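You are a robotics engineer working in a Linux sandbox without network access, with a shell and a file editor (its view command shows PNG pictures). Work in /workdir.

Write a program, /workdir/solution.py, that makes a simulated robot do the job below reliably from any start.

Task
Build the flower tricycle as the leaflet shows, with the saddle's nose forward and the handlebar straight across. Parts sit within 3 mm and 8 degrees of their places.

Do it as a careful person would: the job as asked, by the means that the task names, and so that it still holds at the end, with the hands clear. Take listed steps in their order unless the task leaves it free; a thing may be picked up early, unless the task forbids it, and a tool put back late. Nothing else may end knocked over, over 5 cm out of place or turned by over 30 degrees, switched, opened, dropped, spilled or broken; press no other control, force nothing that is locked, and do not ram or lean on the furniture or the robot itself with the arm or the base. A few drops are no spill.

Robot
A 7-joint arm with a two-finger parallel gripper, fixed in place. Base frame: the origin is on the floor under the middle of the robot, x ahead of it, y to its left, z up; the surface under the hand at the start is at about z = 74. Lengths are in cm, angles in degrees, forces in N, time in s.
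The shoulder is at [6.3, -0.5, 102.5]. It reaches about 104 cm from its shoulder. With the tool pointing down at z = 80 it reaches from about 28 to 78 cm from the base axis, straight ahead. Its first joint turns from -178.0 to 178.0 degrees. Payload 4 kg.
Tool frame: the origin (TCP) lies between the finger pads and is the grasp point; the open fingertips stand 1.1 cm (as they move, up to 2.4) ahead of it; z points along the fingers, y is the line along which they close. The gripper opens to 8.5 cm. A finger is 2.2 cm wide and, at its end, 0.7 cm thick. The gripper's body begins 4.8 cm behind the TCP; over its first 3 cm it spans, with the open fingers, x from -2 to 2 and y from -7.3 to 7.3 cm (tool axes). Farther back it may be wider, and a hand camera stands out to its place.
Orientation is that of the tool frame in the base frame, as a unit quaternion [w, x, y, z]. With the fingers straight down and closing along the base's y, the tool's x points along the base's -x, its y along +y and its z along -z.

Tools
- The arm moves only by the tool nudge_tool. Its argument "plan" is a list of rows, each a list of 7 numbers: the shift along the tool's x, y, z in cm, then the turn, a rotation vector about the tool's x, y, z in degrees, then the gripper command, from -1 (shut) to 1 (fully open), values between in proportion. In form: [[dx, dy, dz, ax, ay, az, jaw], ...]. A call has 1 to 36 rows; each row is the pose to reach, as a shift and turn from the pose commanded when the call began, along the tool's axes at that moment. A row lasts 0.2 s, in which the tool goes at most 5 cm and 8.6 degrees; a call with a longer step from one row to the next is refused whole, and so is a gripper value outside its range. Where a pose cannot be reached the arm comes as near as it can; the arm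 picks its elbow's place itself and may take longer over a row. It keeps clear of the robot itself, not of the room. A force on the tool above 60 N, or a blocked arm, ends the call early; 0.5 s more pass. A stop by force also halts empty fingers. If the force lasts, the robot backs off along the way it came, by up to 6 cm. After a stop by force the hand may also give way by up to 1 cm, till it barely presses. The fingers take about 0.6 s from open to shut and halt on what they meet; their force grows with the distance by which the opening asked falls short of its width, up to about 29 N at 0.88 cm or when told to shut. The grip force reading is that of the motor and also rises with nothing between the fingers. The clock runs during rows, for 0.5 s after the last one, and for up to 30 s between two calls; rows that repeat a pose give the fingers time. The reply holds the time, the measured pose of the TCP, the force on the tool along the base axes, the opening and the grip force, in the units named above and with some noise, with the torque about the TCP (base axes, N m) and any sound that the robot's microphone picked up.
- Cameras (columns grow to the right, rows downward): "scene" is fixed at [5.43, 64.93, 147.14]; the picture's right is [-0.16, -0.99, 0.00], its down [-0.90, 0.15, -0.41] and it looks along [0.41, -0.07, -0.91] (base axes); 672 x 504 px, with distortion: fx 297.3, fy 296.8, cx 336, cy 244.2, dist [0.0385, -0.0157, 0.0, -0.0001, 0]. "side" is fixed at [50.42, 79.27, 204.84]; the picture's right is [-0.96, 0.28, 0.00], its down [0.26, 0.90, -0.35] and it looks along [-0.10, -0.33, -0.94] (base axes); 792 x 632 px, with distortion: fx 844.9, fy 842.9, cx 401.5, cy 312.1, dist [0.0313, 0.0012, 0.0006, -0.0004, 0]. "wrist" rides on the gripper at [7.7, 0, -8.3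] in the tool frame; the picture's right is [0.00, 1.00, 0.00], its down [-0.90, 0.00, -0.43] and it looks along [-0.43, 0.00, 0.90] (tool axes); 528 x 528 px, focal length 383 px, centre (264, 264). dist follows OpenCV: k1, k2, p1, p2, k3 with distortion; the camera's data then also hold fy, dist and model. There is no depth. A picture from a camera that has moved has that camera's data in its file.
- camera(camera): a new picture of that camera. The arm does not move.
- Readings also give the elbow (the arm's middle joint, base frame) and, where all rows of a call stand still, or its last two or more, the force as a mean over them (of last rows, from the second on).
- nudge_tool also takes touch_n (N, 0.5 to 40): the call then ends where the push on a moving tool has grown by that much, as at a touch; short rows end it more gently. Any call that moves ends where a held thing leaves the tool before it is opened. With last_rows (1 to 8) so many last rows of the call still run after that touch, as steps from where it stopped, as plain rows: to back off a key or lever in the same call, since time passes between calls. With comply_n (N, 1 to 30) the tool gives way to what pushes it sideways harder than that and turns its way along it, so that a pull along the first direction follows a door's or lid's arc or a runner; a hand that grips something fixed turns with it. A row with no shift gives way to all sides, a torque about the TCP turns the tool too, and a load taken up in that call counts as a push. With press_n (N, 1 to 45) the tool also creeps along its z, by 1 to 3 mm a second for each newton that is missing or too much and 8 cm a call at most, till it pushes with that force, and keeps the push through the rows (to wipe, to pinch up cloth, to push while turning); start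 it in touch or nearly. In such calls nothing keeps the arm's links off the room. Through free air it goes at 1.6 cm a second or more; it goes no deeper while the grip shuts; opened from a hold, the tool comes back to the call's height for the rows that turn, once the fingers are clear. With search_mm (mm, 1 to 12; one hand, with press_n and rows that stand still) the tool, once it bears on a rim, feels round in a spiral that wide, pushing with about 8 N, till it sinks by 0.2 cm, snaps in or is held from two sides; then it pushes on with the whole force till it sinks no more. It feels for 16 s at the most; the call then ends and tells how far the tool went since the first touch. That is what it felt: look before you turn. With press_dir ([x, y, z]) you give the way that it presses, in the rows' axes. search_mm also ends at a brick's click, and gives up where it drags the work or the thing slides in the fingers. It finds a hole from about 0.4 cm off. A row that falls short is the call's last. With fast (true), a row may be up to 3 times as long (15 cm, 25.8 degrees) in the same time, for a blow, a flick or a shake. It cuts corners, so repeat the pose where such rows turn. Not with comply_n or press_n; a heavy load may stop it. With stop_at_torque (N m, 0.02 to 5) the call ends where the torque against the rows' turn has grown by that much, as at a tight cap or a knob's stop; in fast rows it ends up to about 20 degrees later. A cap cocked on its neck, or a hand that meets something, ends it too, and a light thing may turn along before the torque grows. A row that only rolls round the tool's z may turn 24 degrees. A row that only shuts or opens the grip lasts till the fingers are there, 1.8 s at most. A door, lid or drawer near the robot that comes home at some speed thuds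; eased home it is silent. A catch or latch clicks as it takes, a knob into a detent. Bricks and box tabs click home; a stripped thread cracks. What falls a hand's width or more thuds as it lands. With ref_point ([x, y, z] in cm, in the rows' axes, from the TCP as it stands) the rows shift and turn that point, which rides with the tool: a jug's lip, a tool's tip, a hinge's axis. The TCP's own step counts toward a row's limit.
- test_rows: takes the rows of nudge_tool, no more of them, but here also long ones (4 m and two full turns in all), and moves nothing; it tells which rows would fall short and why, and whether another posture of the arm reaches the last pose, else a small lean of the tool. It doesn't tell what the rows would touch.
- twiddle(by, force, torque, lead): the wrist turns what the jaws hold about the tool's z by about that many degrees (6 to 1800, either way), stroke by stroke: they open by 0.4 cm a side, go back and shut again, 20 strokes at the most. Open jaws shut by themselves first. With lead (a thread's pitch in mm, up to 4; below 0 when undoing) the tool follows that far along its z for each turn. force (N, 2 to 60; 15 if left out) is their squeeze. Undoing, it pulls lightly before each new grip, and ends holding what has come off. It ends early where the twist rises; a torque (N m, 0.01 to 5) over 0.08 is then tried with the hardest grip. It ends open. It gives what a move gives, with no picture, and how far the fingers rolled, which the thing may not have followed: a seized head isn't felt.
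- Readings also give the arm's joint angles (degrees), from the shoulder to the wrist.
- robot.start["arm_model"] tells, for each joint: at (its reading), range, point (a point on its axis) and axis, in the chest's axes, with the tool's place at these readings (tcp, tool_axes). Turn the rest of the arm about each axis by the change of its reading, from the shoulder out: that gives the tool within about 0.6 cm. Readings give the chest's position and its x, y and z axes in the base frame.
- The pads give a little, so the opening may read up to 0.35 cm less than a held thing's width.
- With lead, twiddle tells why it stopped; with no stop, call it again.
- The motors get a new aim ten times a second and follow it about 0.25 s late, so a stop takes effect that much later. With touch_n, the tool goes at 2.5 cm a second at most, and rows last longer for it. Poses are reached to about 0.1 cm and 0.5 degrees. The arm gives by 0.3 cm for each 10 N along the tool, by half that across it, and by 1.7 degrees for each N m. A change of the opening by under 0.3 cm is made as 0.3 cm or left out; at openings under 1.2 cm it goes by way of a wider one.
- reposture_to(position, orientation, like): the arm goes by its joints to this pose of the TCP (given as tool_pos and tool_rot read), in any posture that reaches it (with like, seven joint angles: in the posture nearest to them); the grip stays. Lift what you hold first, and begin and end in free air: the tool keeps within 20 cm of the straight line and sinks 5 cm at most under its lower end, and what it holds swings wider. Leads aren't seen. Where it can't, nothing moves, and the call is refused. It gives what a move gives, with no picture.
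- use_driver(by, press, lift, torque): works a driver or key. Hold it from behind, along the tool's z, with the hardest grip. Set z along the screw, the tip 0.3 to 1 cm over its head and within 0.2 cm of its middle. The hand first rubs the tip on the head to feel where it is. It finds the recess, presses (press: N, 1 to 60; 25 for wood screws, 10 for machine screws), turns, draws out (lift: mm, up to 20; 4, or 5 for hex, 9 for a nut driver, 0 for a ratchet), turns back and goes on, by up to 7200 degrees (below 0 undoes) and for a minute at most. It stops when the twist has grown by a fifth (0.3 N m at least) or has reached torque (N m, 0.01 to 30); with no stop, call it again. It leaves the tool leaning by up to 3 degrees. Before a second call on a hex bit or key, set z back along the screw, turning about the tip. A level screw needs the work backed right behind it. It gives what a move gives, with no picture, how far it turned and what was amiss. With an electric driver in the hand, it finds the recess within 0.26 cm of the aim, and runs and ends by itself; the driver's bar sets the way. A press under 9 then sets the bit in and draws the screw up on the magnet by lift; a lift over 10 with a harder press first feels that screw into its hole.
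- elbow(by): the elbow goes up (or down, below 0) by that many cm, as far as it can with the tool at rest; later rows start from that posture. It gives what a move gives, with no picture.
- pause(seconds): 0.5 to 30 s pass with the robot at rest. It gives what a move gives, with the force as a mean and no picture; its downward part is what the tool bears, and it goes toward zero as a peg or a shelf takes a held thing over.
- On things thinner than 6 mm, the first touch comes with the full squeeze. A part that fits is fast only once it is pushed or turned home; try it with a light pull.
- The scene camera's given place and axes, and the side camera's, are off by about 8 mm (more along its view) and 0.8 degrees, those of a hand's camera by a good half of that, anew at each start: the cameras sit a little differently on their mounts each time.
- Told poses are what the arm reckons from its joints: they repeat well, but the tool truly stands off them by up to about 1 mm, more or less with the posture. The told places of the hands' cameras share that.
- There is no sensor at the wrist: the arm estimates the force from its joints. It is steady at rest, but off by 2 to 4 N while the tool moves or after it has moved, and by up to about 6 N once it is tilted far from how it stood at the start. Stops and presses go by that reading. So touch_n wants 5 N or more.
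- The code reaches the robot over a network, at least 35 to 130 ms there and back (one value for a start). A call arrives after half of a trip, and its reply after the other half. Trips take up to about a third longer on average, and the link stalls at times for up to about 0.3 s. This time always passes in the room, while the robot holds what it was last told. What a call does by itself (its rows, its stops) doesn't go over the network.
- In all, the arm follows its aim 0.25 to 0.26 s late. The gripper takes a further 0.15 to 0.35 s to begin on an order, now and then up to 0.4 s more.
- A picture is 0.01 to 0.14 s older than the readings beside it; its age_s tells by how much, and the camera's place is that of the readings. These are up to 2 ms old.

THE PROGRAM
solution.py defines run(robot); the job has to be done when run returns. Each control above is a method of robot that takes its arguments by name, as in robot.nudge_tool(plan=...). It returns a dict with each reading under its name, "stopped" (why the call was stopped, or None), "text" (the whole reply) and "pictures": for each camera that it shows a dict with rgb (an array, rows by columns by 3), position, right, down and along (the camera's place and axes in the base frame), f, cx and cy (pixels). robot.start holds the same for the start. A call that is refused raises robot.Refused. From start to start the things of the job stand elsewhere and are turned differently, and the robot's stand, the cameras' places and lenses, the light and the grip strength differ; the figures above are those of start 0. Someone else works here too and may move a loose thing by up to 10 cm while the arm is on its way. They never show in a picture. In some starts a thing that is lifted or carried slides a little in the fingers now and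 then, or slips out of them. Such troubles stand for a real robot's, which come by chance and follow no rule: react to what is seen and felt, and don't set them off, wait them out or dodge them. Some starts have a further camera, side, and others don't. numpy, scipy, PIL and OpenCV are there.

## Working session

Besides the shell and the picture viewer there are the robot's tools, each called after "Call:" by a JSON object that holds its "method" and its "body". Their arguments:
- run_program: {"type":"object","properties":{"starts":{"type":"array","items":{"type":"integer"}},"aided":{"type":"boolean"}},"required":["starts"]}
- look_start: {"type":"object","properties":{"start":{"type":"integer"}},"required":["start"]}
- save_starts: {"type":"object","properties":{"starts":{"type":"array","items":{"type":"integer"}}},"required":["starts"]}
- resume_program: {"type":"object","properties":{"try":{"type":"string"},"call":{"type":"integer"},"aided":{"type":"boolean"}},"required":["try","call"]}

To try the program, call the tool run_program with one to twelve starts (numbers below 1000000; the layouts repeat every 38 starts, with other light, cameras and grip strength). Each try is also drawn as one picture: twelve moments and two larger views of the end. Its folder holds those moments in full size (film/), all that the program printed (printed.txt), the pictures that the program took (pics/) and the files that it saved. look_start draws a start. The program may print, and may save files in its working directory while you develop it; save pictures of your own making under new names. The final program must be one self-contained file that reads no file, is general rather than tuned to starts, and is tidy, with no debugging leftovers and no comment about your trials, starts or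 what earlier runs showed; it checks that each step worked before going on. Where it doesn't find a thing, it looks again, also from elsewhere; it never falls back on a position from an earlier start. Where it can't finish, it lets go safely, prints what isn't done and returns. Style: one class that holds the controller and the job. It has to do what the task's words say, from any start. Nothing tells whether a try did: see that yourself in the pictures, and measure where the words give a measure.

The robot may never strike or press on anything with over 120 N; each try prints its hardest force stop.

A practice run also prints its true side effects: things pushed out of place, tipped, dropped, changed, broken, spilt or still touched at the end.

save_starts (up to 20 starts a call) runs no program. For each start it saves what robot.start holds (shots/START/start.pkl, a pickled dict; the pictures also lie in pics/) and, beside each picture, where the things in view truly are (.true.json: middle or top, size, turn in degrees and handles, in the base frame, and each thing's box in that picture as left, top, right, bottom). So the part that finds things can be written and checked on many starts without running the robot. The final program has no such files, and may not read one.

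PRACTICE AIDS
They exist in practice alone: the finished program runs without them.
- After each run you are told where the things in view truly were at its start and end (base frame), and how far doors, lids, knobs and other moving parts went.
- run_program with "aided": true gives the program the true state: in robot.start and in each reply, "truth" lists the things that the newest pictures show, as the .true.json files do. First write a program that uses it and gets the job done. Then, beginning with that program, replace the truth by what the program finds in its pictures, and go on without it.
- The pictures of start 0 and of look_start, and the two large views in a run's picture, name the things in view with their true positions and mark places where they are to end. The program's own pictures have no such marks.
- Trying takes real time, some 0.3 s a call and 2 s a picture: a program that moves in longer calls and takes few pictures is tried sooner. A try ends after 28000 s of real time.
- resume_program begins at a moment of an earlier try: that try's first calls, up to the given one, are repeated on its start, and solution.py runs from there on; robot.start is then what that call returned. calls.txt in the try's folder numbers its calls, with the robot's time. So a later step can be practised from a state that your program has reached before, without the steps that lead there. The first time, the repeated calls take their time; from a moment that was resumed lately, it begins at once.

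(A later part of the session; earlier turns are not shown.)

```bash
cd /workdir; sed -n 1,520p dev/job.py
```

```text
# ---------------------------------------------------------------- the job

OPEN, LET_GO = 8.5, 0.9  # the widest opening; how much the jaws open to let go
BITE, SOFT_BITE = 1.0, 0.6  # how far under a part's width the jaws are sent; paper and wicker bear less
DETOUR, AWKWARD = 2.0, 11.0  # costs: of taking a part anew; of a plan that calls for a look at other ways
SLACK = 0.11  # how much closer to things the hand may come once it is under way than it was planned to
SHOVE = 5.0  # how far a part that can't be gripped is pushed
HEADROOM = 19.0  # over the table: above the finished tricycle
BY_THE_MAST = 76  # the bearing from which on a raised arm has to bend round the robot's mast
TIPPING = 1.0  # from how high a part is let go where the fingers can't follow it down into a new rest
CARRYING = 3.5  # how high a held part passes over what is under it
STOCK = {'leaflet': 1, 'frame': 1, 'block': 1, 'holder': 1, 'handlebar': 1, 'wheel': 3, 'rack': 1, 'axle': 1, 'rest': 1,
         'rose': 2, 'pin': 2, 'saddle': 1}
# How far a thing may be from where it is expected: three shifts and three turns.
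STILL, RESTING, TUMBLED = (0.1, 0.1, 0.03, 1, 1, 2), (1, 1, 0.05, 0.7, 0.7, 15), (1, 1, 1, 12, 12, 15)
GRIPPED, SLIPPED = (0.06, 0.1, 0.06, 3, 2.5, 3), (0.35, 0.1, 0.35, 3, 10, 3)


class Stuck(Exception):
    """A step can't be done in the way that it was tried."""


class Unavailable(Stuck):
    """A part is nowhere to be seen, or can't be got at."""


class TricycleBuilder:
    """Moves the arm, keeps a model of what is on the table, and builds the tricycle."""

    def __init__(self, robot):
        picture = robot.start['pictures']['wrist']
        self.robot, self.arm, self.kit, self.steps = robot, arm_of(robot.start), make_kit(), make_steps()
        self.parking = make_slot('head tube', None, HEAD, Z, -Z, 2.0)
        self.slots = [*self.steps, self.parking]
        self.note(robot.start)
        self.opening = OPEN
        self.mount = pose(CAMERA_PLACE, self.tool[:3, :3].T @ camera_pose(picture)[:3, :3])
        self.camera_offsets, self.correction = [], np.eye(4)
        self.table, self.table_outline = 74.0, None
        self.table_tone = np.median(table_tones(picture['rgb']), 0)
        self.things, self.held, self.tried, self.spurned, self.doubted = [], None, None, [], []
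        self.stand = np.vstack([circle(60) * radius + Z * z for radius, z in STAND])

    # ------------------------------------------------------------ moving

    def note(self, reply, aim=None):
        """Takes over the readings. The hand scatters a little about the pose commanded, which rows count from."""
        self.tool, self.joints = tool_of(reply), np.array(reply['joint angles'])
        self.width, self.squeeze = reply['width'], reply['grasp_force']
        arrived = aim is not None and not reply['stopped'] and (np.array(gap(aim, self.tool)) < (0.35, 1.5)).all()
        self.aim = between(aim, self.tool, 0.2) if arrived else self.tool
        return reply['stopped']

    def move(self, *stops, pace=3.5, settle=1, **options):
        """Goes through the poses on straight lines, at pace cm a row; tells why it was stopped, if it was."""
        path, last = [], self.aim
        for stop in stops:
            distance, swing = gap(last, stop)
            count = max(1, math.ceil(distance / pace), math.ceil(swing / 7))
            path += [between(last, stop, k / count) for k in range(1, count + 1)]
            last = stop
        path += [last] * settle
        for first in range(0, len(path), 36):
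            steps = [inverse(self.aim) @ T for T in path[first:first + 36]]
            rows = [[*map(float, (*step[:3, 3], *turn_of(step))), 2 * self.opening / OPEN - 1] for step in steps]
            stopped = self.note(self.robot.nudge_tool(plan=rows, **options), None if 'press_n' in options else self.aim @ steps[-1])
            if stopped:
                return stopped
        return None

    def glide(self, *stops, pace=3.5):
        """A move through free air, which has to arrive."""
        stopped = self.move(*stops, pace=pace)
        self.check_held()
        distance, swing = gap(self.tool, stops[-1])
        if distance > 0.6 or swing > 3:
            raise Stuck(f'the hand did not get where it was sent ({stopped})')

    def set_jaws(self, opening):
        self.opening = min(max(opening, 0), OPEN)
        self.move(self.aim, settle=2)

    def clear_view(self):
        """Gets empty fingers out of the camera's way."""
        if not self.held and self.width < OPEN - 0.5:
            self.set_jaws(OPEN)

    def check_held(self):
        if self.held and self.width < self.opening + 0.2:
            part, self.held = self.held, None
            part.pose, part.lost, part.doubtful = self.tool @ part.grip, True, True
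            raise Stuck(f'the {part.kind} left the fingers')

    def load_at(self, tool):
        """Points of what the hand holds."""
        return apply(tool @ self.held.grip, self.held.body.cloud[::3]) if self.held else np.zeros((0, 3))

    def raised(self, tool, hanging=0.0):
        """The pose, lifted till the hand and its load pass over everything but the leaflet."""
        lowest = min(height_of(tool, OPEN - SPARE), height_of(tool, 0.0) - hanging, self.load_at(tool)[:, 2].min(initial=np.inf))
        return self.in_reach(shifted(tool, Z * max(0, self.table + HEADROOM - lowest)))

    def in_reach(self, tool, spare=1.5):
        """The pose, moved on its level as far as the arm needs to hold it."""
        wrist = tool[:3, 3] - self.arm.hand * tool[:3, 2] - self.arm.shoulder
        near, far = np.sqrt(np.maximum(np.square([29, self.arm.upper + self.arm.fore - spare]) - wrist[2] ** 2, 0))
        out = math.hypot(*wrist[:2])
        return shifted(tool, unit(wrist * [1, 1, 0]) * np.clip(np.clip(out, near, far) - out, -7, 7))

    def obstacles(self, *spared):
        clouds = [apply(t.pose, t.body.cloud) for t in self.things
                  if not (t.lost or t is self.held or any(t is other for other in spared))]
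        return np.vstack([self.stand, *clouds])

    def is_clear(self, poses, margin, cloud):
        """Whether the hand and its load keep this far from the table and the cloud at each of the poses."""
        boxes, tree = hand_boxes(*[min(self.width, OPEN)] * 2), cKDTree(cloud)
        for T in poses:
            load = self.load_at(T)
            if (min(apply(T, corners_of(boxes))[:, 2].min(), load[:, 2].min(initial=np.inf)) < self.table + margin
                    or room_for(boxes, T, cloud).min() < margin
                    or tree.query(load, distance_upper_bound=margin + 0.2)[0].min(initial=np.inf) < np.inf):
                return False
        return True

    def lines_clear(self, stops, margin):
        poses = [between(A, B, share) for A, B in zip(stops, stops[1:])
                 for share in np.linspace(0, 1, 2 + int(gap(A, B)[0] / 1.5))]
        return self.is_clear(poses, margin, self.obstacles())

    def swing_clear(self, first, last, cloud):
        """Whether the joints can turn evenly from one posture to the other."""
        shares = np.linspace(0, 1, 3 + int(np.abs(last - first).max() / 5))
        poses = [tool_at(self.arm, first + share * (last - first))[0] for share in shares]
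        places = np.array([T[:3, 3] for T in poses])
        bulge = np.linalg.norm(places - places[0] - shares[:, None] * (places[-1] - places[0]), axis=1).max()
        sag = min(places[0, 2], places[-1, 2]) - places[:, 2].min()
        return bulge < 16 and sag < 3.5 and self.is_clear(poses[1:-1], 1.5, cloud)

    def swing_to(self, target, joints):
        x, y, z, w = Rotation.from_matrix(target[:3, :3]).as_quat().tolist()
        reply = self.robot.reposture_to(position=target[:3, 3].tolist(), orientation=[w, x, y, z], like=joints.tolist())
        stopped = self.note(reply, target)
        self.check_held()
        if gap(self.tool, target)[0] > 1.5:
            raise Stuck(f'the arm stopped on its way ({stopped})')

    def lift_elbow(self):
        """The arm lets its elbow sink while the hand turns; this brings it back up."""
        posture = best_posture(self.arm, [self.aim])
        sunk = tool_at(self.arm, posture[1][0])[1][2] - tool_at(self.arm, self.joints)[1][2] if posture else 0
        if sunk > 3:
            with contextlib.suppress(self.robot.Refused):
                self.note(self.robot.elbow(by=float(sunk)), self.aim)

    def rise(self):
        above = self.raised(self.aim)
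        if above[2, 3] > self.tool[2, 3] + 0.5:
            self.move(above, settle=0)
            self.check_held()

    def travel(self, target, joints=None):
        """Takes the hand by the joints to a pose high over the table, by way of higher postures where needed."""
        if joints is None:
            posture = best_posture(self.arm, [target])
            if posture is None:
                raise Stuck('a pose is out of reach')
            joints = posture[1][0]
        self.rise()
        cloud = self.obstacles()
        for route in range(5):
            now = self.joints
            if gap(self.tool, target)[0] < 0.3 and np.abs(now - joints).max() < 5:
                return
            middle = (now + joints) / 2
            folded = [np.array([bearing(tool_at(self.arm, q)[0][:3, 3] - self.arm.shoulder), 15, 0, 75, q[4] / 2, 75, q[6]])
                      for q in (now, middle, joints)]
            stops = [[], [middle], [middle - [0, 12, 0, 0, 0, 0, 0]], folded[1:2], folded][route]
            if route < 4 and not all(self.swing_clear(a, b, cloud) for a, b in zip([now, *stops], [*stops, joints])):
                continue
            try:
                for stop in stops:
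                    self.swing_to(tool_at(self.arm, stop)[0], stop)
                self.swing_to(target, joints)
                return
            except self.robot.Refused:
                self.lift_elbow()
        raise Stuck('the arm found no way to a pose')

    def low_way(self, target, joints):
        """The straight way to a pose, or to over it, no higher than the things under it call for; or None."""
        change, relief = joints - self.joints, relief_of(self.obstacles(), self.table)
        if joints[5] * self.joints[5] < 0 or abs(change[4]) > 100 or any(thing.lost for thing in self.things):
            return None
        hand, path, heights = points_in(hand_boxes(self.held.width, self.held.width)), [], []
        for share in np.linspace(0, 1, 3 + int(max(gap(self.tool, target)[0] / 1.5, np.abs(change).max() / 5))):
            T = pose(between(self.tool, target, share)[:3, 3], tool_at(self.arm, self.joints + share * change)[0][:3, :3])
            points = np.vstack([apply(T, hand) - 2 * Z, self.load_at(T) - CARRYING * Z])
            lift = (relief[cells_of(points)] - points[:, 2]).max()
            path.append(T)
            heights.append(T[2, 3] + (lift if 0 < share < 1 else max(lift, 0)))
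        ramps = 1.8 * np.maximum(np.abs(np.arange(len(path)) - np.arange(len(path))[:, None]) - 1, 0)
        path = [shifted(T, Z * (height - T[2, 3])) for T, height in zip(path, (heights - ramps).max(1))]
        if max(heights) > self.table + HEADROOM + 14 or any(gap(T, self.in_reach(T, 0.7))[0] > 0.1 for T in path):
            return None
        return path

    # ------------------------------------------------------------ looking

    def snapshot(self):
        picture = self.robot.camera(camera='wrist')['pictures']['wrist']
        if not self.things:
            self.camera_offsets.append(picture['position'] - apply(self.tool, CAMERA_PLACE))
        return picture, self.width

    def view_from(self, picture, width):
        view = view_of(picture, self.table_tone)
        view.told = shifted(view.camera, -np.mean(self.camera_offsets, 0))
        view.camera, view.tool = view.told @ self.correction, view.told @ inverse(self.mount)
        fingers = finger_shape(min(width, OPEN))
        view.blockers, view.free = [(fingers, view.tool)], cover(view, [(fingers, view.tool)])
        around = [(body, inverse(view.tool) @ T) for body, T in view.blockers + self.others(None)]
        view.in_hand = altered(view, camera=self.mount @ self.correction, blockers=around)
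        if self.held:
            view.blockers = view.blockers + [(self.held.body, view.tool @ self.held.grip)]
            view.free = cover(view, view.blockers)
        return view

    def look(self):
        view = self.view_from(*self.snapshot())
        self.tool = view.tool
        return view

    def look_at(self, point, distance, yaw=0, lean=8, slant=0):
        """Brings the camera over a point, looking outward by lean and toward the hand's side by slant."""
        outward = unit(point * [1, 1, 0])
        sight = unit(outward * math.tan(math.radians(lean)) - turn(Z * yaw) @ outward * math.tan(math.radians(slant)) - Z)
        camera = pose(point - distance * sight, axes_from(sight, turn(Z * (yaw - 90)) @ outward) @ turn(-6 * X))
        self.travel(self.raised(camera @ inverse(self.mount)))

    def sweep(self, radius, lean, shift=0):
        """Takes pictures from high up, turning to both sides till the table ends."""
        first, shots = bearing(self.tool[:3, 3]) + shift, []
        for sense in (1, -1):
            for way in [first + sense * 27 * k for k in range(int(sense < 0), 4) if first + sense * 27 * k < BY_THE_MAST]:
                try:
                    self.look_at(heading(way) * radius + Z * self.table, 56, lean=lean)
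                except Stuck:
                    break
                shots.append(self.snapshot())
                if len(table_tones(shots[-1][0]['rgb'][:, ::sense][:, :110])) < 400:
                    break
        return shots

    def measure_table(self, views):
        points = []
        for view in views:
            mask = cv2.morphologyEx(np.uint8(view.colours['table'] > 200), cv2.MORPH_OPEN, np.ones((21, 21)))
            points += [on_level(view, pixel, self.table)[:2]
                       for contour in cv2.findContours(mask, cv2.RETR_EXTERNAL, cv2.CHAIN_APPROX_SIMPLE)[0]
                       if cv2.contourArea(contour) > 4000 for pixel in cv2.convexHull(contour)[:, 0]]
        self.table_outline = cv2.convexHull(np.float32(points))

    def inside_table(self, point):
        return cv2.pointPolygonTest(self.table_outline, (float(point[0]), float(point[1])), True)

    def others(self, thing):
        return [(t.body, t.pose) for t in self.things if not (t is thing or t is self.held or t.lost)]

    def all_of(self, kind):
        return [thing for thing in self.things if thing.kind == kind]

    @property
    def frame(self):
        return self.all_of('frame')[0]

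    def floors_at(self, point):
        """The heights of the level tops that a part near this point may lie on."""
        tops = [(t, height) for kind, height in (('block', BLOCK_TOP), ('frame', BOARD)) for t in self.all_of(kind)]
        return [self.table] + [self.table + height for t, height in tops
                               if (np.abs(apply(inverse(t.pose), point)[:2]) < t.body.corners[:, :2].max(0)).all()]

    def judge(self, body, T, views, spread, others, reaches=(4, 3, 2)):
        """Fits a pose to the views, and rates it by its edges and colours: from 0 to 1, and by how much it explains."""
        found = fit(body, T, views, spread, reaches, others)
        found.view, (found.share, found.colour) = views[-1], likeness(body, found.pose, views[-1], others)
        found.quality = found.colour * found.agreement * min(1, 0.2 + 1.2 * found.share)
        found.weight = evidence(body, found.pose, views, np.zeros((1, 3)))[0] * (0.3 + found.agreement)
        return found

    def seeds_of(self, thing, view):
        """The pixels at which the view has about enough of the thing's key colours that no known thing accounts for."""
        body, seeds = thing.body, []
        lookalikes = [(altered(b, pieces=[p for p in b.pieces if p.colour != 'walnut']), T) for b, T in self.others(thing)
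                      if 'print' in b.keys or set(body.keys) & {p.colour for p in b.pieces}]
        for patch in patches_of(view, body.keys, view.free * cover(view, lookalikes), self.scale_of(view)):
            far = np.linalg.norm(on_level(view, patch.mean(0), self.table) - view.camera[:3, 3])
            size = len(patch) * (far / view.focal) ** 2 / body.key_area
            seeds += [pixel for count in range(1, STOCK[thing.kind] + 1) if 0.25 + 0.7 * (count - 1) < size / count < 5
                      for pixel in middles_of(patch, count)]
        return seeds

    def scale_of(self, view):
        return view.focal / (view.camera[2, 3] - self.table)

    def search(self, thing, view, more_views=(), fallen=False):
        """The poses in which the view shows something like this thing, best first; more views tell the height.

        A fallen part may lie in none of its usual rests."""
        body, others, found = thing.body, self.others(thing), []
        reach = int(np.clip(body.radius * self.scale_of(view) / 12, 3, 9))
        reaches = reach, (reach + 2) // 2, 2
        for pixel in self.seeds_of(thing, view):
            place = on_level(view, pixel, self.table + 1.5)
            if self.inside_table(place) < (-25 if thing.kind == 'leaflet' else -3):
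                continue
            views = [v for v in more_views if v is not view and inside(v, pixels_of(v, place), 0)][-2:] + [view]
            floors = self.floors_at(place) if body.is_part else [self.table]
            rivals = [(self.judge(body, T, views, RESTING, others, reaches), 1.08 if rest is body.rests[0] else 1)
                      for T, rest in match(body, floors, view, pixel, views, 6 if thing.kind == 'leaflet' else 2)]
            if fallen and len(views) > 1 and all(rival.quality < 0.6 for rival, _ in rivals):
                rivals += [(self.judge(body, T, views, TUMBLED, others, reaches), 0.9)
                           for T in match_tumbled(body, self.table, pixel, views)]
            found += [max(rivals, key=lambda r: r[0].weight * r[1])[0]] if rivals else []
        places = [apply(T, b.middle) for b, T in others if b is body]
        found = [f for f in found if f.quality > 0.22 and (not body.is_part or self.inside_table(f.pose[:3, 3]) > 0.5)
                 and all(np.linalg.norm(apply(f.pose, body.middle) - p) > 0.6 * body.radius for p in places)]
        return sorted(found, key=self.credit, reverse=True)

    def credit(self, found):
        """The quality of a find, less where it is beyond the arm's reach or where nothing could be taken before."""
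        place = found.pose[:2, 3]
        beyond = np.linalg.norm(place - self.arm.shoulder[:2]) - 90
        return found.quality * np.clip(1 - beyond / 20, 0.4, 1) * 0.5 ** sum(math.dist(place, p) < 6 for p in self.doubted)

    def set_pose(self, thing, T):
        """Notes where a thing is; what is mounted on it goes along."""
        for slot in self.slots if thing.kind == 'frame' else ():
            if slot.part and slot.part is not self.held:
                slot.part.pose = T @ inverse(thing.pose) @ slot.part.pose
        thing.pose, thing.lost = T, False
        self.orient_rest()

    def orient_rest(self):
        """The rest's outline is the same from both ends; the axle that lies on it tells which is which."""
        rest, axle = self.all_of('rest')[0], self.all_of('axle')[0]
        if not (rest.lost or axle.lost) and gap(rest.pose, axle.pose)[0] < 3.5 and rest.pose[:3, 0] @ axle.pose[:3, 2] < 0:
            rest.pose = rest.pose @ pose(rotation=180 * Z)

    def find_lost(self, views, kinds=STOCK, fallen=False):
        """Looks in the views for each thing whose place isn't known."""
        for kind in kinds:
            lost = [thing for thing in self.all_of(kind) if thing.lost]
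            found = [f for view in views if lost for f in self.search(lost[0], view, views, fallen and lost[0].body.is_part)]
            found.sort(key=self.credit, reverse=True)
            for thing in lost:
                if found:
                    thing.found_in = found[0].view
                    self.set_pose(thing, found[0].pose)
                    place = apply(thing.pose, thing.body.middle)
                    found = [f for f in found
                             if np.linalg.norm(apply(f.pose, thing.body.middle) - place) > 0.8 * thing.body.radius]

    def slot_of(self, thing):
        return next((slot for slot in self.slots if slot.part is thing), None)

    def keep_track(self, view, *spared):
        """Checks that the loose things in view are still in their places, and finds those that were moved."""
        for thing in self.things:
            if thing.lost or thing is self.held or self.slot_of(thing) or any(thing is other for other in spared):
                continue
            others = self.others(thing)
            if likeness(thing.body, thing.pose, view, others)[0] < (0.25 if thing.kind == 'frame' else 0.6):
                continue
            here = self.judge(thing.body, thing.pose, [view], RESTING, others)
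            if here.colour * here.agreement < 0.4:
                found = self.search(thing, view)
                if found and found[0].quality > here.quality + 0.1:
                    self.set_pose(thing, nearest_alike(thing.body, found[0].pose, thing.pose))
                elif here.colour < 0.25:
                    thing.lost = True
        self.find_lost([view])

    def glance(self):
        """Tells from the fixed camera whether all loose things are still in their places, and notes those that aren't."""
        picture = undistorted(self.robot.camera(camera='scene')['pictures']['scene'])
        tones, things = table_tones(picture['rgb']), [t for t in self.things if not (t.lost or t is self.held or self.slot_of(t))]
        if len(tones) > 100:
            shares = bare_shares(view_of(picture, np.median(tones, 0)), [(t.body, t.pose) for t in things])
            for thing, share in zip(things, shares):
                thing.lost = bool(share > (0.14 if thing.body.radius > 8 else 0.8))
        return not any(thing.lost for thing in things)

    def calibrate(self):
        """Measures how the camera truly sits, from the frame seen from three sides and from the fingers."""
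        frame, sightings, strips = self.frame, [], []
        for yaw, opening in ((0, 6.0), (-70, 4.5), (70, 3.2), (-35, 4.5), (35, 4.5), (0, 4.5)):
            try:
                self.look_at(apply(frame.pose, frame.body.middle), 33, yaw, lean=-5)
            except Stuck:
                continue
            self.set_jaws(opening)
            view = self.look()
            strips += find_strips(view.in_hand, opening)
            found = self.search(frame, view)
            if not found:
                continue
            seen = fit(frame.body, found[0].pose, [view], (2, 2, 2, 2, 2, 2), (8, 5, 3, 2, 2))
            if seen.agreement > 0.5:
                self.set_pose(frame, seen.pose)
                sightings.append((view, seen))
            if len(sightings) >= 3 and strips and self.solve_mount(frame, sightings[-3:], strips):
                return
        raise Stuck('the camera could not be checked on the frame')

    def solve_mount(self, frame, sightings, strips):
        """Finds the camera's correction and the frame's pose, and so the table's height, that explain all views."""
        def unpack(x):
            return pose(x[:3], x[3:6]), pose(x[6:9], Z * x[9])

        def misfits(x):
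            correction, T = unpack(x)
            rows = [x[:6] / 0.7, [(x[8] - self.table) / 0.3]]
            rows += [(apply(self.mount @ correction, seen) - known) / 0.04 for seen, known in strips]
            for view, seen in sightings:
                off = difference(frame.body, view.camera @ inverse(view.told @ correction) @ T, seen.pose)
                rows.append(np.linalg.solve(np.linalg.cholesky(seen.covariance + np.eye(6) * 0.025 ** 2), off))
            return np.concatenate(rows)

        solved = least_squares(misfits, [0] * 6 + [*frame.pose[:3, 3], bearing(frame.pose[:3, 0])])
        if solved.cost > 25:
            return False
        self.correction, frame.pose = unpack(solved.x)
        self.table = frame.pose[2, 3]
        return True

    def survey(self):
        """Finds the table and everything on it, and checks the camera."""
        shots = self.sweep(66, 16)
        self.table_tone = np.median(np.concatenate([table_tones(picture['rgb']) for picture, _ in shots]), 0)
        self.things = [SimpleNamespace(kind=kind, body=self.kit[kind], pose=None, lost=True, doubtful=False, found_in=None,
                                       surprises=0) for kind, count in STOCK.items() for _ in range(count)]
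        views = [self.view_from(*shot) for shot in shots]
        self.measure_table(views)
        self.find_lost(views, ['leaflet', 'frame'])
        self.recover(['leaflet', 'frame'])
        self.calibrate()
        self.all_of('leaflet')[0].lost = True
        self.find_lost([self.view_from(*shot) for shot in shots])
        self.recover()

    def recover(self, kinds=STOCK):
        """Looks again for what is missing where it was last; and for these kinds, all over the table from other places."""
        def missing():
            return [thing for thing in self.things if thing.lost and thing.kind in kinds]
        for thing in missing() if self.held else self.things:
            if thing.lost and thing.pose is not None:
                place = thing.pose[:3, 3] * [1, 1, 0]
                with contextlib.suppress(Stuck):
                    self.look_at(place + Z * self.table, 45, lean=max(8, np.linalg.norm(place) - 58))
                    self.clear_view()
                    self.keep_track(self.look())
            if thing.lost and thing.doubtful and thing.kind in kinds:
                self.examine(thing)
        for radius, lean, shift, fallen in ((76, 22, 13, False), (50, 8, -7, True), (66, 16, 0, True)):
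            if missing():
                self.rise()
                self.clear_view()
                self.find_lost([self.view_from(*shot) for shot in self.sweep(radius, lean, shift)], kinds, fallen)

    def settled(self, body, T):
        """The pose in the nearest rest, if it is about one."""
        for rest in body.rests:
            for floor in self.floors_at(T[:3, 3]):
                up = T[:3, :3] @ rest.up
                if body.round and abs(rest.up[2]) < 0.99:
                    up = T[:3, :3] @ [*np.hypot(*rest.up[:2]) * unit(T[2, :2]), rest.up[2]]
                level = turned(body, T, unit(np.cross(up, Z)) * angle(up, Z))
                drop = level[2, 3] - floor - rest.pose[2, 3]
                if angle(up, Z) < 6 and abs(drop) < 0.3:
                    return shifted(level, -drop * Z)
        return None

    def in_the_open(self, part):
        """Whether the part is too far from all other things to lie or lean on them."""
        own = apply(part.pose, part.body.cloud)[:, :2]
        return cKDTree(self.obstacles(part)[:, :2]).query(own[::3])[0].min() > 2

    def dragged(self, frame, unmoved, view):
        """The fit of the frame a little way off, if that explains the view clearly better than the unmoved one."""
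        body, others, sideways = frame.body, self.others(frame), frame.pose[:3, 1]
        starts = [shifted(frame.pose, by * sideways) for by in (-0.8, -0.4, 0, 0.4, 0.8)]
        rivals = [fit(body, T, [view], RESTING, (16, 10, 6, 4), others, expected=frame.pose) for T in starts]
        best = self.judge(body, max(rivals, key=lambda f: f.support).pose, [view], RESTING, others, (5, 3, 2, 2))
        return best if best.support > 1.1 * unmoved.support and best.colour > 0.9 * unmoved.colour else None

    def stays(self, part, found, rival):
        """Whether a part seems not to have moved, and the view in which it was first found speaks against the rival."""
        if not (part.body.is_part and part.found_in and found.colour > 0.7):
            return False
        own, other = (self.judge(part.body, f.pose, [part.found_in], STILL, self.others(part), (2, 2)).quality for f in (found, rival))
        return own > 0.25 and other < 0.75 * own

    def locate(self, thing, views, focus=None):
        """Measures a loose thing in the newest view, helped by the older ones that agree with it."""
        body, others = thing.body, self.others(thing)
        start = self.settled(body, thing.pose)
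        found = self.judge(body, thing.pose if start is None else start, views[-1:], RESTING, others, (8, 5, 3, 2, 2))
        if found.share < 0.03:
            return
        if not body.is_part:
            found = self.dragged(thing, found, views[-1]) or found
        if body.is_part or found.colour * found.agreement < 0.4:
            rivals = [f for f in self.search(thing, views[-1], views) if gap(f.pose, thing.pose)[0] < 14]
            rival = max(rivals, key=lambda f: f.quality - gap(f.pose, thing.pose)[0] / 50, default=found)
            if rival.quality > found.quality + 0.03 and not self.stays(thing, found, rival):
                found = rival
        if found.colour * found.agreement < 0.2:
```

```bash
cd /workdir; sed -n 520,830p dev/job.py
```

```text
        if found.colour * found.agreement < 0.2:
            thing.lost = True
            raise Stuck(f'the {thing.kind} is not where it was')
        start = self.settled(body, found.pose)
        fits = [fit(body, found.pose, views[k:], RESTING, (4, 3, 2, 2), others, focus, start) for k in range(len(views))]
        if body.is_part and len(views) > 1 and not (start is not None and self.in_the_open(thing)):
            free = fit(body, found.pose, views, TUMBLED, (6, 4, 3, 2, 2), others)
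            if free.agreement > 1.35 * fits[0].agreement and self.settled(body, free.pose) is None:
                fits[0] = free
        self.set_pose(thing, nearest_alike(body, best_agreeing(body, fits, views[-1], others).pose, thing.pose))

    def locate_mounted(self, slot, views):
        """Measures a part in its slot, in which it can slide and spin; tells whether any view shows it there."""
        part, others = slot.part, self.others(slot.part)
        way, axis = self.frame.pose[:3, :3] @ slot.way, part.pose[:3, 2]
        spread = np.diag(np.square([0.08] * 3 + [3] * 3))
        spread[:3, :3] += np.outer(way, way) * 0.5 ** 2
        spread[3:, 3:] += np.outer(axis, axis) * 8 ** 2
        seat = self.nearest_seat(slot, part.pose)
        expected = shifted(seat, way * min(0, (part.pose - seat)[:3, 3] @ way))
        fits = [fit(part.body, T, views, spread, (8, 5, 3, 2, 2), others, expected=prior)
                for T, prior in ((seat, seat), (expected, expected), (part.pose, expected))]
        found = max(fits, key=lambda f: f.agreement)
        sights = [likeness(part.body, found.pose, view, others) for view in views]
        if found.agreement < 0.2 or not any(share > 0.1 and colour > 0.25 for share, colour in sights):
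            return False
        part.pose, slot.checked = found.pose, True
        return True

    def inspect(self, slots, views=()):
        """Measures the frame and these slots' parts, looking from more sides while one of them isn't seen."""
        views, unseen = list(views), slots
        for yaw in [None] * bool(views) + [-80, 80, 0, 150]:
            if yaw is not None:
                place = apply(self.frame.pose, np.mean([slot.seat[:3, 3] for slot in unseen], 0))
                try:
                    self.look_at(place, 30, yaw, lean=max(0, np.linalg.norm(place[:2]) - 60), slant=25)
                except Stuck:
                    continue
                views.append(self.look())
            self.locate(self.frame, views)
            if yaw is None or len(views) > 1:
                unseen = [slot for slot in unseen if not self.locate_mounted(slot, views)]
            if not unseen:
                return
        for slot in unseen:
            print(f'The {slot.name} is not in its place')
            slot.part.lost, slot.part.doubtful, slot.part = True, True, None

    def examine(self, part):
        """Looks closely and from three sides for a part that may lie any way, and at what lies round it."""
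        views, place = [], apply(part.pose, part.body.middle) * [1, 1, 0] + Z * (self.table + 2)
        part.lost = True
        for yaw in (-80, 0, 80):
            with contextlib.suppress(Stuck):
                self.look_at(place, 30, yaw, lean=max(0, np.linalg.norm(place[:2]) - 60), slant=18)
                self.clear_view()
                views.append(self.look())
                self.keep_track(views[-1])
                if (not part.lost and self.in_the_open(part)
                        and self.judge(part.body, part.pose, views[-1:], RESTING, self.others(part)).quality > 0.5):
                    break
                part.lost = True
        self.find_lost(views, [part.kind], fallen=True)
        part.doubtful = part.lost

    def sits_right(self, slot):
        if not (slot.part and slot.checked):
            return False
        seat, way = self.nearest_seat(slot, slot.part.pose), self.frame.pose[:3, :3] @ slot.way
        off, twist = (slot.part.pose - seat)[:3, 3], turn_of(inverse(seat) @ slot.part.pose)
        return (np.linalg.norm(np.cross(off, way)) < 0.27 and abs(off @ way) < (0.5 if slot.upright else 0.25)
                and np.linalg.norm(twist[:2]) < 10 and abs(twist[2]) < 5.5)

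    def measure_grip(self, views):
        """Measures how the held part sits in the fingers; it may have slid or turned between the pads."""
        part = self.held
        body, seen = part.body, [view.in_hand for view in views]
        if body.soft:
            body = squeezed(body, part.grip[1, :3], min(1, self.width / part.width))
        firm = fit(body, part.grip, seen[-1:], GRIPPED, (5, 3, 2, 2), expected=part.first_grip)
        slides, fall = lattice(10, Z, X) * body.radius / 14, np.r_[self.tool[2, :3] * [1, 0, 1], 0, 0, 0]
        slid = shifted(part.grip, slides[evidence(body, part.grip, seen[-1:], slides).argmax()])
        spread = np.diag(np.square(SLIPPED)) + np.outer(fall, fall) * body.radius
        loose = max([fit(body, T, seen[-1:], spread, (8, 5, 3, 2, 2), expected=part.grip)
                     for T in (part.grip, slid, climb(body, slid, seen[-1:], body.radius / 20, 10, (Z, X))[1])],
                    key=lambda f: f.support * f.agreement)
        if loose.support > (1.06 if part.kind == 'wheel' else 1.18) * firm.support + 3 and loose.agreement > firm.agreement:
            part.first_grip, firm = loose.pose, loose
        part.grip = best_agreeing(body, [fit(body, firm.pose, seen[k:], GRIPPED, (3, 2, 2), expected=part.first_grip)
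                                         for k in range(len(seen))], seen[-1]).pose

    # ------------------------------------------------------------ planning

    def lookout(self, tool, point, hanging=0.0):
        """The pose, raised, and turned about the closing axis till the camera has the point well in view."""
        for _ in range(2):
            _, down, along = apply(inverse(self.raised(tool, hanging) @ self.mount), point)
            off = math.degrees(math.atan2(down, along))
            tool = tool @ pose(rotation=Y * (np.clip(off, -15, 12) - off))
        return self.raised(tool, hanging)

    def way_to_grasp(self, tool):
        """The poses on the way to a grasp: high up and to one side, close by, and there."""
        side = -4 if tool[:3, 1] @ tool[:3, 3] > 0 else 4
        return [self.lookout(tool @ pose((0, side, -4)), tool[:3, 3]), tool @ pose((0, 0, -5)), tool]

    def way_to_seat(self, tool, target):
        """The poses on the way to a seat: high up, close by, at its mouth, and home."""
        mouth = shifted(tool, -target.way * (target.stroke + 0.35))
        before = self.in_reach(shifted(mouth, 3 * Z - 2 * target.way), 0.7)
        return [self.lookout(before, tool[:3, 3] - 2 * Z, 4), before, mouth, tool]

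    def crowding_at_grasp(self, body, T, grasp, width, cloud, slack=0.0):
        wide, tool = min(width + SPARE, OPEN), T @ grasp
        if (room_for(swept(hand_boxes(wide, wide), -5 * Z), grasp, body.cloud).min() < 0.2
                or room_for(hand_boxes(width + 0.3, wide), grasp, body.cloud).min() < 0.03):
            return np.inf
        high, near, _ = self.way_to_grasp(tool)
        return crowding(cloud, [(swept(hand_boxes(width, wide), -5 * Z), tool),
                                *[(hand_boxes(width, width), shifted(tool, Z * lift)) for lift in (3, 8, 15)],
                                *[(hand_boxes(wide, OPEN), between(near, high, share)) for share in (0.5, 1)]], slack)

    def crowding_at_seat(self, tool, width, target, cloud, slack):
        cost = crowding(cloud, [(swept(hand_boxes(width, min(width + LET_GO, OPEN)), -5 * Z), tool)], slack)
        if cost == np.inf:
            return cost
        high, before, mouth, _ = self.way_to_seat(tool, target)
        places = [(tool + mouth) / 2, mouth, (mouth + before) / 2, *[between(before, high, k / 3) for k in range(4)]]
        mounted = [(s.part.body, s.part.pose) for s in self.steps if s.part and s is not target.slot]
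        sight = SimpleNamespace(camera=mouth @ self.mount, blockers=mounted)
        unseen = not unblocked(sight, target.goals[:1, :3, 3] - 0.35 * target.way, [], 0)[0]
        return max(cost, crowding(cloud, [(hand_boxes(width, width), T) for T in places], slack)) + 2 * unseen

    def posture_cost(self, stops):
        posture = best_posture(self.arm, stops)
        spurned = sum(distance < 4 and swing < 25 for distance, swing in (gap(stops[-1], T) for T in self.spurned))
        return np.inf if posture is None else posture[0] + 5 * spurned

    def plan(self, part, target, limit, lying=None):
        """The cheapest grasp and goal with which the part gets to the target, or None if all cost over the limit.

        With lying, the plan is for the part as it would be at that pose."""
        body, cloud, held = part.body, self.obstacles(part), part is self.held and lying is None
        T = levelled(body, part.pose if lying is None else lying)
        known, best = {}, None

        def once(memory, key, compute, *arguments):
            if key not in memory:
                memory[key] = compute(*arguments)
            return memory[key]

        def picking(grasp, width):
            yield once(known, key_of(grasp[:3, :3]), lambda: self.posture_cost(self.way_to_grasp(T @ grasp)))
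            yield self.crowding_at_grasp(body, T, grasp, width, cloud)

        def placing(tool, width):
            yield once(known, (width, key_of(tool)), self.crowding_at_seat, tool, width, target, cloud, SLACK * held)
            yield once(target.known, key_of(tool[:3, :3]), lambda: self.posture_cost(self.way_to_seat(tool, target)))

        pinches = body.is_part and not target.slot
        beside_wheel = target.slot and target.slot.kind == 'pin'
        for cost, grasp, width in [(0, inverse(part.grip), part.width)] if held else grasps_of(body, T, self.table, pinches):
            if cost > limit:
                break
            tools = target.goals @ grasp
            tilts = target.costs + tilt_cost(tools, width, self.table) * (4 if beside_wheel else 1)
            if target.slot and part.kind == 'rose':
                tilts += blindness(grasp, target.stroke)
            if not held:
                tilts += carrying_cost(T @ grasp, tools)
                cost = add_up(cost, picking(grasp, width), limit - tilts.min())
            for k in tilts.argsort():
                total = add_up(cost + tilts[k], placing(tools[k], width), limit)
                if total < limit:
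                    best = SimpleNamespace(cost=total, part=part, lying=T, grasp=grasp, width=width, target=target,
                                           goal=target.goals[k])
                    limit = total - 0.1
        return best

    def seat_of(self, slot):
        """The target for a slot's part, where the frame now is."""
        parks = slot is self.parking
        goals = self.frame.pose @ slot.seat @ np.array(SPINS if parks else self.kit[slot.kind].alike)
        return SimpleNamespace(slot=slot, goals=goals, costs=DETOUR * parks, way=self.frame.pose[:3, :3] @ slot.way,
                               stroke=slot.stroke, known={})

    def nearest_seat(self, slot, T):
        """Of the poses in which a part sits right in the slot, the one turned least from T."""
        seat = self.frame.pose @ slot.seat
        if slot is self.parking:
            return pose(seat[:3, 3], axes_from(seat[:3, 2], T[:3, 0]))
        return nearest_alike(self.kit[slot.kind], seat, T)

    def routes_to(self, slot):
        """Where a slot's part may go: to its seat, or into the empty head tube, to be taken anew from above."""
        parks = slot.kind in ('pin', 'saddle') and not self.parking.part
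        return [self.seat_of(goal) for goal in [self.parking] * parks + [slot]]

    def best_plan(self, parts, targets, limit, lying=None):
        best = None
        for target, part in itertools.product(targets, parts):
            best = self.plan(part, target, best.cost if best else limit, lying) or best
        return best

    def free_spot(self, part):
        """A place on the bare table, in easy reach, with room round it, and best not beyond the frame."""
        taken, frame = cKDTree(self.obstacles(part)[:, :2]), apply(self.frame.pose, self.frame.body.middle)[:2]
        start = (self.tool if part is self.held else part.pose)[:2, 3]

        def merit(spot):
            passing = np.linalg.norm(np.linspace(start, spot, 12) - frame, axis=1).min()
            room = min(taken.query(spot)[0], 2 * self.inside_table(spot) - 14)
            return (min(room, 6 + room / 3, 10) + 0.15 * min(passing, 14)
                    - 0.15 * abs(np.linalg.norm(spot) - 54) - 0.06 * np.linalg.norm(spot - start))

        spots = [heading(way)[:2] * radius for radius in range(44, 69, 4) for way in range(-90, 180, 4)]
        return np.array([*max(spots, key=merit), self.table])

    def aside_of(self, part):
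        """The target for putting a part down so that it can be taken better for its slot."""
        slot = next(step for step in self.steps if step.kind == part.kind and not step.part)
        spot, routes, body, goals, costs = self.free_spot(part), self.routes_to(slot), part.body, [], []
        for rest in body.rests:
            for yaw in range(0, 360, 60) if rest.handy else ():
                T = pose(spot, Z * (bearing(spot) + yaw)) @ rest.pose
                onward = self.best_plan([part], routes, AWKWARD, T)
                goals += [T @ same for same in body.alike]
                unchanged = gap(nearest_alike(body, T, part.pose), part.pose)[1] < 45
                costs += [0.6 * onward.cost if onward else (2 + unchanged) * AWKWARD] * len(body.alike)
        return SimpleNamespace(slot=None, goals=np.array(goals), costs=DETOUR + np.array(costs), way=-Z, stroke=0.3, known={})

    def loose_parts(self, kind):
        return [part for part in self.all_of(kind) if not part.lost and not any(step.part is part for step in self.steps)]

    def choose(self, slot):
        """The best plan for a slot's part: straight to its seat, or first to where it can be taken better; or None."""
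        def begun(part):
            return part is self.held or not self.held and (part is self.parking.part or part is self.tried)

        best, loose = None, self.loose_parts(slot.kind)
        for parts in list(filter(begun, loose)), [] if self.held else list(itertools.filterfalse(begun, loose)):
            if best is None and not (self.held and self.held.misses > 1):
                best = self.best_plan(parts, self.routes_to(slot), 25.0)
            for part in parts if best is None or best.cost > AWKWARD else ():
                aside = self.aside_of(part)
                best = (self.plan(part, aside, best.cost if best else 50.0) or best
                        or self.plan(part, altered(aside, goals=pose(TIPPING * Z) @ aside.goals), 50.0))
            if best:
                break
        return best

    def plan_shove(self, part):
        """Where the shut fingers come down and where they end, to push a part out of a tight spot; or None."""
        own, cloud, boxes = apply(part.pose, part.body.cloud), self.obstacles(part), swept(hand_boxes(0, 0), -5 * Z)
        middle, floor, best = own.mean(0), max(own[:, 2].min(), self.table), (np.inf, None)
        around = cKDTree(cloud[cloud[:, 2] > floor + 0.3])
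        for way, yaw, tilt, side in itertools.product(range(0, 360, 15), range(0, 360, 90), (0, -30, 30), (0, -0.7, 0.7)):
            push, tool = heading(way), pose(rotation=axes_from(-Z, heading(way + yaw)) @ turn(Y * tilt))
            place = middle + side * heading(way + 90) - fingertip(0) * tool[:3, 2]
            tool = shifted(tool, [*place[:2], floor + 0.25 - height_of(tool, 0)])
            back = next(by for by in itertools.count(1, 0.25) if room_for(boxes, shifted(tool, -by * push), own).min() > 0.3)
            first, last = shifted(tool, -back * push), shifted(tool, (SHOVE - back) * push)
            cost = 3 * abs(side) + crowding(cloud, [(boxes, between(first, last, share)) for share in np.linspace(0, 1, 5)])
            end = middle + SHOVE * push
            if cost < np.inf and self.inside_table(end) > min(8, self.inside_table(middle)):
                room = 2 * min(around.query(own[::4] + SHOVE * push)[0].min(), 4) + min(around.query(end + 6 * Z)[0], 8)
                cost += self.posture_cost(self.way_to_grasp(first)) + 0.2 * abs(np.linalg.norm(end[:2]) - 54) - room
                best = (cost, (first, last)) if cost < best[0] else best
        return best[1]

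    def nearer_places(self, frame):
        """If a seat lies at the end of the arm's reach, the free places nearer by to which the frame can slide."""
        mouths = np.array([apply(frame.pose, slot.seat[:3, 3] - slot.way * (slot.stroke + 0.35))
                           for slot in self.steps if slot.kind == 'wheel' and not slot.part] or [frame.pose[:3, 3]])
        wrists = mouths + Z * (self.arm.hand + 3.3) - self.arm.shoulder
        farthest = max(wrists, key=np.linalg.norm)
        if np.linalg.norm(farthest) < self.arm.upper + self.arm.fore - 1.5:
            return None
        around = cKDTree(self.obstacles(frame, *[slot.part for slot in self.slots]))
        goals, costs = [], []
        for length, way in itertools.product((4.4, 3.0, 1.8), range(-45, 46, 15)):
            shift = -length * heading(bearing(farthest) + way)
            room = min(around.query(apply(frame.pose, frame.body.cloud) + shift * share)[0].min() for share in (0.5, 1))
            goals.append(shifted(frame.pose, shift))
            costs.append(2 * (4.4 + shift @ unit(farthest)) + 15 * max(0, 1 - room))
        return SimpleNamespace(slot=None, goals=np.array(goals), costs=np.array(costs), way=-Z, stroke=0, known={})

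    # ------------------------------------------------------------ handling

    def come_to(self, stops):
        """Takes the hand to the first of the poses, in a posture in which it can go on to the others."""
        posture = best_posture(self.arm, stops)
        try:
            if posture is None:
                raise Stuck('a pose is out of reach')
            self.travel(stops[0], posture[1][0])
        except Stuck:
            self.spurned.append(stops[-1])
            raise

    def carry_to(self, stops):
        """Brings the held part near its seat: slowly and low where it can, else by the joints and high up."""
        posture = best_posture(self.arm, stops)
        path = posture and self.low_way(stops[1], posture[1][1])
        if path:
            for k, leg in enumerate(np.array_split(path, 1 + int(sum(gap(A, B)[1] for A, B in zip(path, path[1:])) / 40))):
                stopped = k % 2 == 0 and not self.glance() or self.move(*leg, pace=1.8)
                self.check_held()
                if stopped:
                    break
```

```bash
cd /workdir; sed -n 830,1132p dev/job.py
```

```text
                    break
                self.lift_elbow()
            if (np.array(gap(self.tool, path[-1])) < (0.6, 3)).all():
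                return
        self.come_to(stops)

    def close_in(self, plan):
        """Brings the open fingers round the part, picture by picture."""
        part, grasp, width, views = plan.part, plan.grasp, plan.width, []
        part.pose = plan.lying
        self.come_to(self.way_to_grasp(part.pose @ grasp))
        self.clear_view()
        for near in (False, True):
            if near:
                self.opening = min(width + SPARE, OPEN)
                self.glide(self.way_to_grasp(part.pose @ grasp)[1])
            views.append(self.look())
            self.keep_track(views[-1], part)
            earlier = part.pose
            if not (self.slot_of(part) and self.locate_mounted(self.slot_of(part), views)):
                self.unmount(part)
                self.locate(part, views)
            rolled = (part.pose - earlier)[:3, 3] * [1, 1, 0]
            if near and part.kind == 'pin' and 0.25 < np.linalg.norm(rolled) < 1.5 and self.in_the_open(part):
                part.pose = shifted(part.pose, 1.2 * rolled)
            distance, swing = gap(part.pose, plan.lying)
            if (distance > 3 + 2 * near or swing > 20 or height_of(part.pose @ grasp, width) < self.table
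                    or self.crowding_at_grasp(part.body, part.pose, grasp, width, self.obstacles(part), SLACK) == np.inf):
                part.surprises += 1
                self.spurned += [plan.lying @ grasp] * (part.surprises > 2)
                raise Stuck(f'the {part.kind} lies otherwise than planned for')
        _, near, tool = self.way_to_grasp(part.pose @ grasp)
        if gap(self.tool, near)[0] > 0.3:
            self.glide(near)
        if self.move(tool, pace=0.5, touch_n=9) and gap(self.tool, tool)[0] > 0.3:
            self.spurned.append(tool)
            self.move(near)
            raise Stuck(f'the fingers met something on their way to the {part.kind}')

    def grip(self, plan):
        """Closes the fingers on the part where a last picture shows it."""
        part, grasp, width = plan.part, plan.grasp, plan.width
        self.close_in(plan)
        seen = self.judge(part.body, part.pose, [self.look()], STILL, self.others(part), (8, 5, 3, 2, 2))
        if seen.colour < 0.12:
            self.back_out(part, width)
            raise Stuck(f'the {part.kind} is no longer between the fingers')
        part.pose = seen.pose
        aside = (part.pose @ grasp - self.tool)[:3, 3] * [1, 1, 0]
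        if np.linalg.norm(aside) > 0.25:
            self.move(shifted(self.aim, aside), pace=0.5)
        off = difference(part.body, inverse(self.tool) @ part.pose, inverse(grasp))
        self.set_jaws(width - (SOFT_BITE if part.body.soft else BITE))
        if part.body.soft and self.squeeze < 9:
            self.set_jaws(self.opening - 0.3)
        if abs(self.width - width + 0.1) > 0.45:
            self.spurned.append(self.tool)
            self.back_out(part, width)
            raise Stuck(f'the fingers did not close on the {part.kind}')
        part.first_grip = part.grip = shifted(turned(part.body, inverse(grasp), off[4] * Y), off[:3] * [1, 0, 1])
        self.held, part.width, part.misses = part, width, 0

    def back_out(self, part, width):
        self.set_jaws(width + SPARE)
        self.move(self.aim @ pose((0, 0, -5)))
        part.lost = not self.slot_of(part)

    def unmount(self, part):
        if self.slot_of(part):
            self.slot_of(part).part = None

    def take(self, plan):
        self.tried, plan.part.doubtful = plan.part, not self.slot_of(plan.part)
        self.grip(plan)
        plan.part.doubtful = False
        self.unmount(plan.part)
        self.glide(shifted(self.aim, 3 * Z), pace=0.8)

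    def let_go(self):
        """Opens the fingers a little and draws them back."""
        part = self.held
        self.set_jaws(part.width + LET_GO)
        self.held = None
        self.set_pose(part, self.tool @ part.grip)
        self.move(self.aim @ pose((0, 0, -5)), pace=1.2)

    def put_down(self, plan):
        part = self.held
        self.carry_to(self.way_to_seat(plan.goal @ plan.grasp, plan.target))
        view = self.look()
        self.keep_track(view)
        self.measure_grip([view])
        _, before, mouth, tool = self.way_to_seat(plan.goal @ inverse(part.grip), plan.target)
        if not self.lines_clear([self.tool, before], 0.5):
            raise Stuck('the free place was taken')
        self.glide(before, mouth)
        self.move(tool, pace=0.2, touch_n=7)
        self.let_go()
        part.doubtful = self.settled(part.body, plan.goal) is None

    def sight(self, plan, views):
        """Takes a picture, and gives the way to the seat for the frame and the grip as they now are."""
        part, slot, planned = self.held, plan.target.slot, plan.goal @ plan.grasp
        views.append(self.look())
        self.locate(self.frame, views, apply(self.frame.pose, slot.seat[:3, 3]))
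        self.measure_grip(views)
        home = self.nearest_seat(slot, planned @ part.grip) @ inverse(part.grip)
        distance, swing = gap(home, planned)
        if distance > 3 or swing > 20:
            raise Stuck('the frame or the grip is not as planned for')
        return self.way_to_seat(home, self.seat_of(slot))

    def insert(self, plan):
        """Brings the held part to the mouth of its seat, picture by picture, and pushes it home."""
        part, slot, views = self.held, plan.target.slot, []
        self.carry_to(self.way_to_seat(plan.goal @ plan.grasp, plan.target))
        for stop in (1, 2, 2):
            stops = self.sight(plan, views)
            if stop == 1:
                self.keep_track(views[-1], self.frame)
            if (height_of(stops[-1], part.width) < self.table or
                    self.crowding_at_seat(stops[-1], part.width, self.seat_of(slot), self.obstacles(), SLACK) == np.inf):
                raise Stuck('the hand has no room at the seat')
            self.glide(stops[stop], pace=2.0)
        self.push_home(plan, stops[-1])

    def touch_down(self, spot, slot):
        """Lifts the held peg over the mouth of an upright seat and lowers it at a spot; tells whether it sank."""
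        above = shifted(spot, Z * (slot.stroke + 0.4))
        self.move(shifted(self.aim, Z * (above - self.aim)[2, 3]), above, pace=0.5)
        self.move(shifted(spot, -0.25 * Z), pace=0.3, touch_n=7)
        self.check_held()
        return self.tool[2, 3] - spot[2, 3] < slot.stroke - 0.7

    def feel_for(self, home, slot):
        """Touches down on a spiral of spots round the mouth of an upright seat; tells whether the peg went in.

        A peg also sinks beside a thin tube, but only the hole has a rim just beyond it."""
        spacing, on_tube = 0.09 if slot.kind == 'pin' else 0.15, self.held.kind in ('saddle', 'handlebar')
        for k in range(1, 13):
            out = heading(137.5 * k + 50 * slot.misses)
            spot = shifted(home, out * spacing * math.sqrt(k))
            if self.touch_down(spot, slot):
                if on_tube and self.touch_down(shifted(spot, 0.35 * out), slot):
                    home = shifted(home, -0.45 * out)
                elif not on_tube or self.touch_down(spot, slot):
                    return True
        return False

    def push_home(self, plan, home):
        """Pushes the held part in and lets go once a picture shows it home; else draws it out again.

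        A level push can shove the frame along without being felt, so it is checked on the way. What jams near the
        end of one is let go, so that it settles in its holes and can be taken anew."""
        part, slot = self.held, plan.target.slot
        way, level, slot.part, slot.checked = self.seat_of(slot).way, not slot.upright, part, False
        aside = turn(way * 137 * slot.misses) @ Z * 0.12 * (level and slot.misses > 1)

        def short():
            return float((home - self.tool)[:3, 3] @ way)

        try:
            leeway = 0.6
            for left in [slot.stroke - 1.7] * (level and short() > 3) + [0] * (2 - level):
                self.move(shifted(home, way * ((0.05 if level else 0.25) - left) + aside * bool(left)), pace=0.3, touch_n=8)
                blocked = slot.misses and not level and short() > slot.stroke - 0.4
                if blocked:
                    leeway = 1.0 if self.feel_for(home, slot) else 0.0
                self.check_held()
                home = self.sight(plan, [])[-1]
                if blocked or not 0.2 < short() < left + 0.6:
                    break
            if short() > (2.0 if level else 0.45) or gap(shifted(self.tool, way * short()), home)[0] > leeway:
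                slot.misses, part.misses = slot.misses + 1, part.misses + 1
                raise Stuck(f'the {part.kind} did not go in')
        except Stuck:
            if self.held:
                slot.part = None
                self.move(shifted(self.aim, -way * max(slot.stroke + 0.8 + level - short(), 0.5)), pace=0.8)
            raise
        self.let_go()
        self.inspect([slot], [self.look()])

    def reseat(self, slot):
        """Takes hold of a part that doesn't sit right in its slot, and pushes it home again."""
        part, target = slot.part, self.seat_of(slot)
        target.goals = self.nearest_seat(slot, levelled(part.body, part.pose))[None]
        plan = self.plan(part, target, 25.0)
        if plan is None:
            raise Stuck(f'there is no room to take the {part.kind} again')
        self.grip(plan)
        self.push_home(plan, self.sight(plan, [])[-1])

    def lower_and_let_go(self):
        lowest = min(height_of(self.aim, self.held.width), self.load_at(self.aim)[:, 2].min())
        self.move(shifted(self.aim, Z * (self.table + 0.1 - lowest)), pace=0.5, touch_n=7)
        self.let_go()

    def put_away(self):
        """Frees the hand of a part for which there is no plan, on a bare spot of the table."""
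        spot = self.free_spot(self.held)
        for yaw in (0, 60, -60):
            with contextlib.suppress(Stuck):
                self.travel(self.raised(pose(spot, axes_from(-Z, heading(bearing(spot) + yaw)))))
                self.lower_and_let_go()
            if not self.held:
                return
        raise Stuck('the hand found no place for what it holds')

    def shove(self, part):
        """Pushes a part that can't be gripped where it lies out into the open."""
        ends = self.plan_shove(part)
        if ends is None:
            self.doubted.append(part.pose[:2, 3])
            part.lost, part.pose, part.doubtful = True, None, False
            raise Unavailable(f'what looks like a {part.kind} lies out of reach')
        (first, last), (high, near, _) = ends, self.way_to_grasp(ends[0])
        self.come_to([high, near, first])
        self.spurned.append(first)
        self.set_jaws(0)
        self.glide(near)
        if not self.move(first, pace=0.5, touch_n=9) or gap(self.tool, first)[0] < 0.5:
            self.move(last, pace=0.4, touch_n=9)
        part.pose, part.doubtful = shifted(part.pose, (self.tool - first)[:3, 3] * [1, 1, 0]), True
        self.move(self.aim @ pose((0, 0, -5)))

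    def draw_frame_closer(self):
        target = self.nearer_places(self.frame)
        plan = target and self.plan(self.frame, target, 15.0)
        if plan:
            self.grip(plan)
            self.move(shifted(self.tool, (plan.goal - plan.lying)[:3, 3]), pace=0.4)
            self.let_go()

    # ------------------------------------------------------------ the steps

    def fetch(self, slot):
        """Takes up a part for the slot, and gives the plan for it; a part that can't be taken is pushed free."""
        for part in self.loose_parts(slot.kind):
            if part.doubtful:
                self.examine(part)
        self.draw_frame_closer()
        plan, parts = self.choose(slot), self.loose_parts(slot.kind)
        if plan:
            self.take(plan)
            return self.plan(self.held, plan.target, 50.0) or self.plan(self.held, self.aside_of(self.held), 50.0)
        if not parts:
            raise Unavailable(f'no {slot.kind} was found')
        self.examine(parts[0])
        if not parts[0].lost and self.choose(slot) is None:
            self.shove(parts[0])
        return None

    def advance(self, slot):
        """Does the next thing that brings the slot's part nearer to its seat."""
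        self.recover([slot.kind, 'frame'])
        if slot.part:
            self.inspect([slot])
            if slot.part and not self.sits_right(slot):
                self.reseat(slot)
            return
        if self.held and self.held.kind != slot.kind:
            self.put_away()
        plan = self.choose(slot) if self.held else self.fetch(slot)
        if plan and plan.target.slot:
            self.insert(plan)
        elif plan:
            self.put_down(plan)
        elif self.held:
            self.put_away()

    def fill(self, slot):
        """Does one step of the leaflet; tells whether it worked."""
        patience = 18
        while patience > 0 and not self.sits_right(slot):
            try:
                self.advance(slot)
            except Stuck as trouble:
                print(f'{slot.name}: {trouble}')
                patience -= 5 * isinstance(trouble, Unavailable)
            patience -= 1
        return self.sits_right(slot)

    def build(self):
        """Builds the tricycle, checks it, and says what isn't done."""
        try:
            self.survey()
            for _ in range(3):
                if not all(self.fill(slot) for slot in self.steps):
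                    break
                self.inspect(self.steps)
                if all(self.sits_right(slot) for slot in self.steps):
                    break
        except (Stuck, self.robot.Refused) as trouble:
            print(f'Stopped: {trouble}')
        if self.held:
            try:
                self.put_away()
            except Stuck:
                self.lower_and_let_go()
        self.rise()
        undone = [slot.name for slot in self.steps if not self.sits_right(slot)]
        print('Not done: ' + ', '.join(undone) if undone else 'The tricycle is built.')
```

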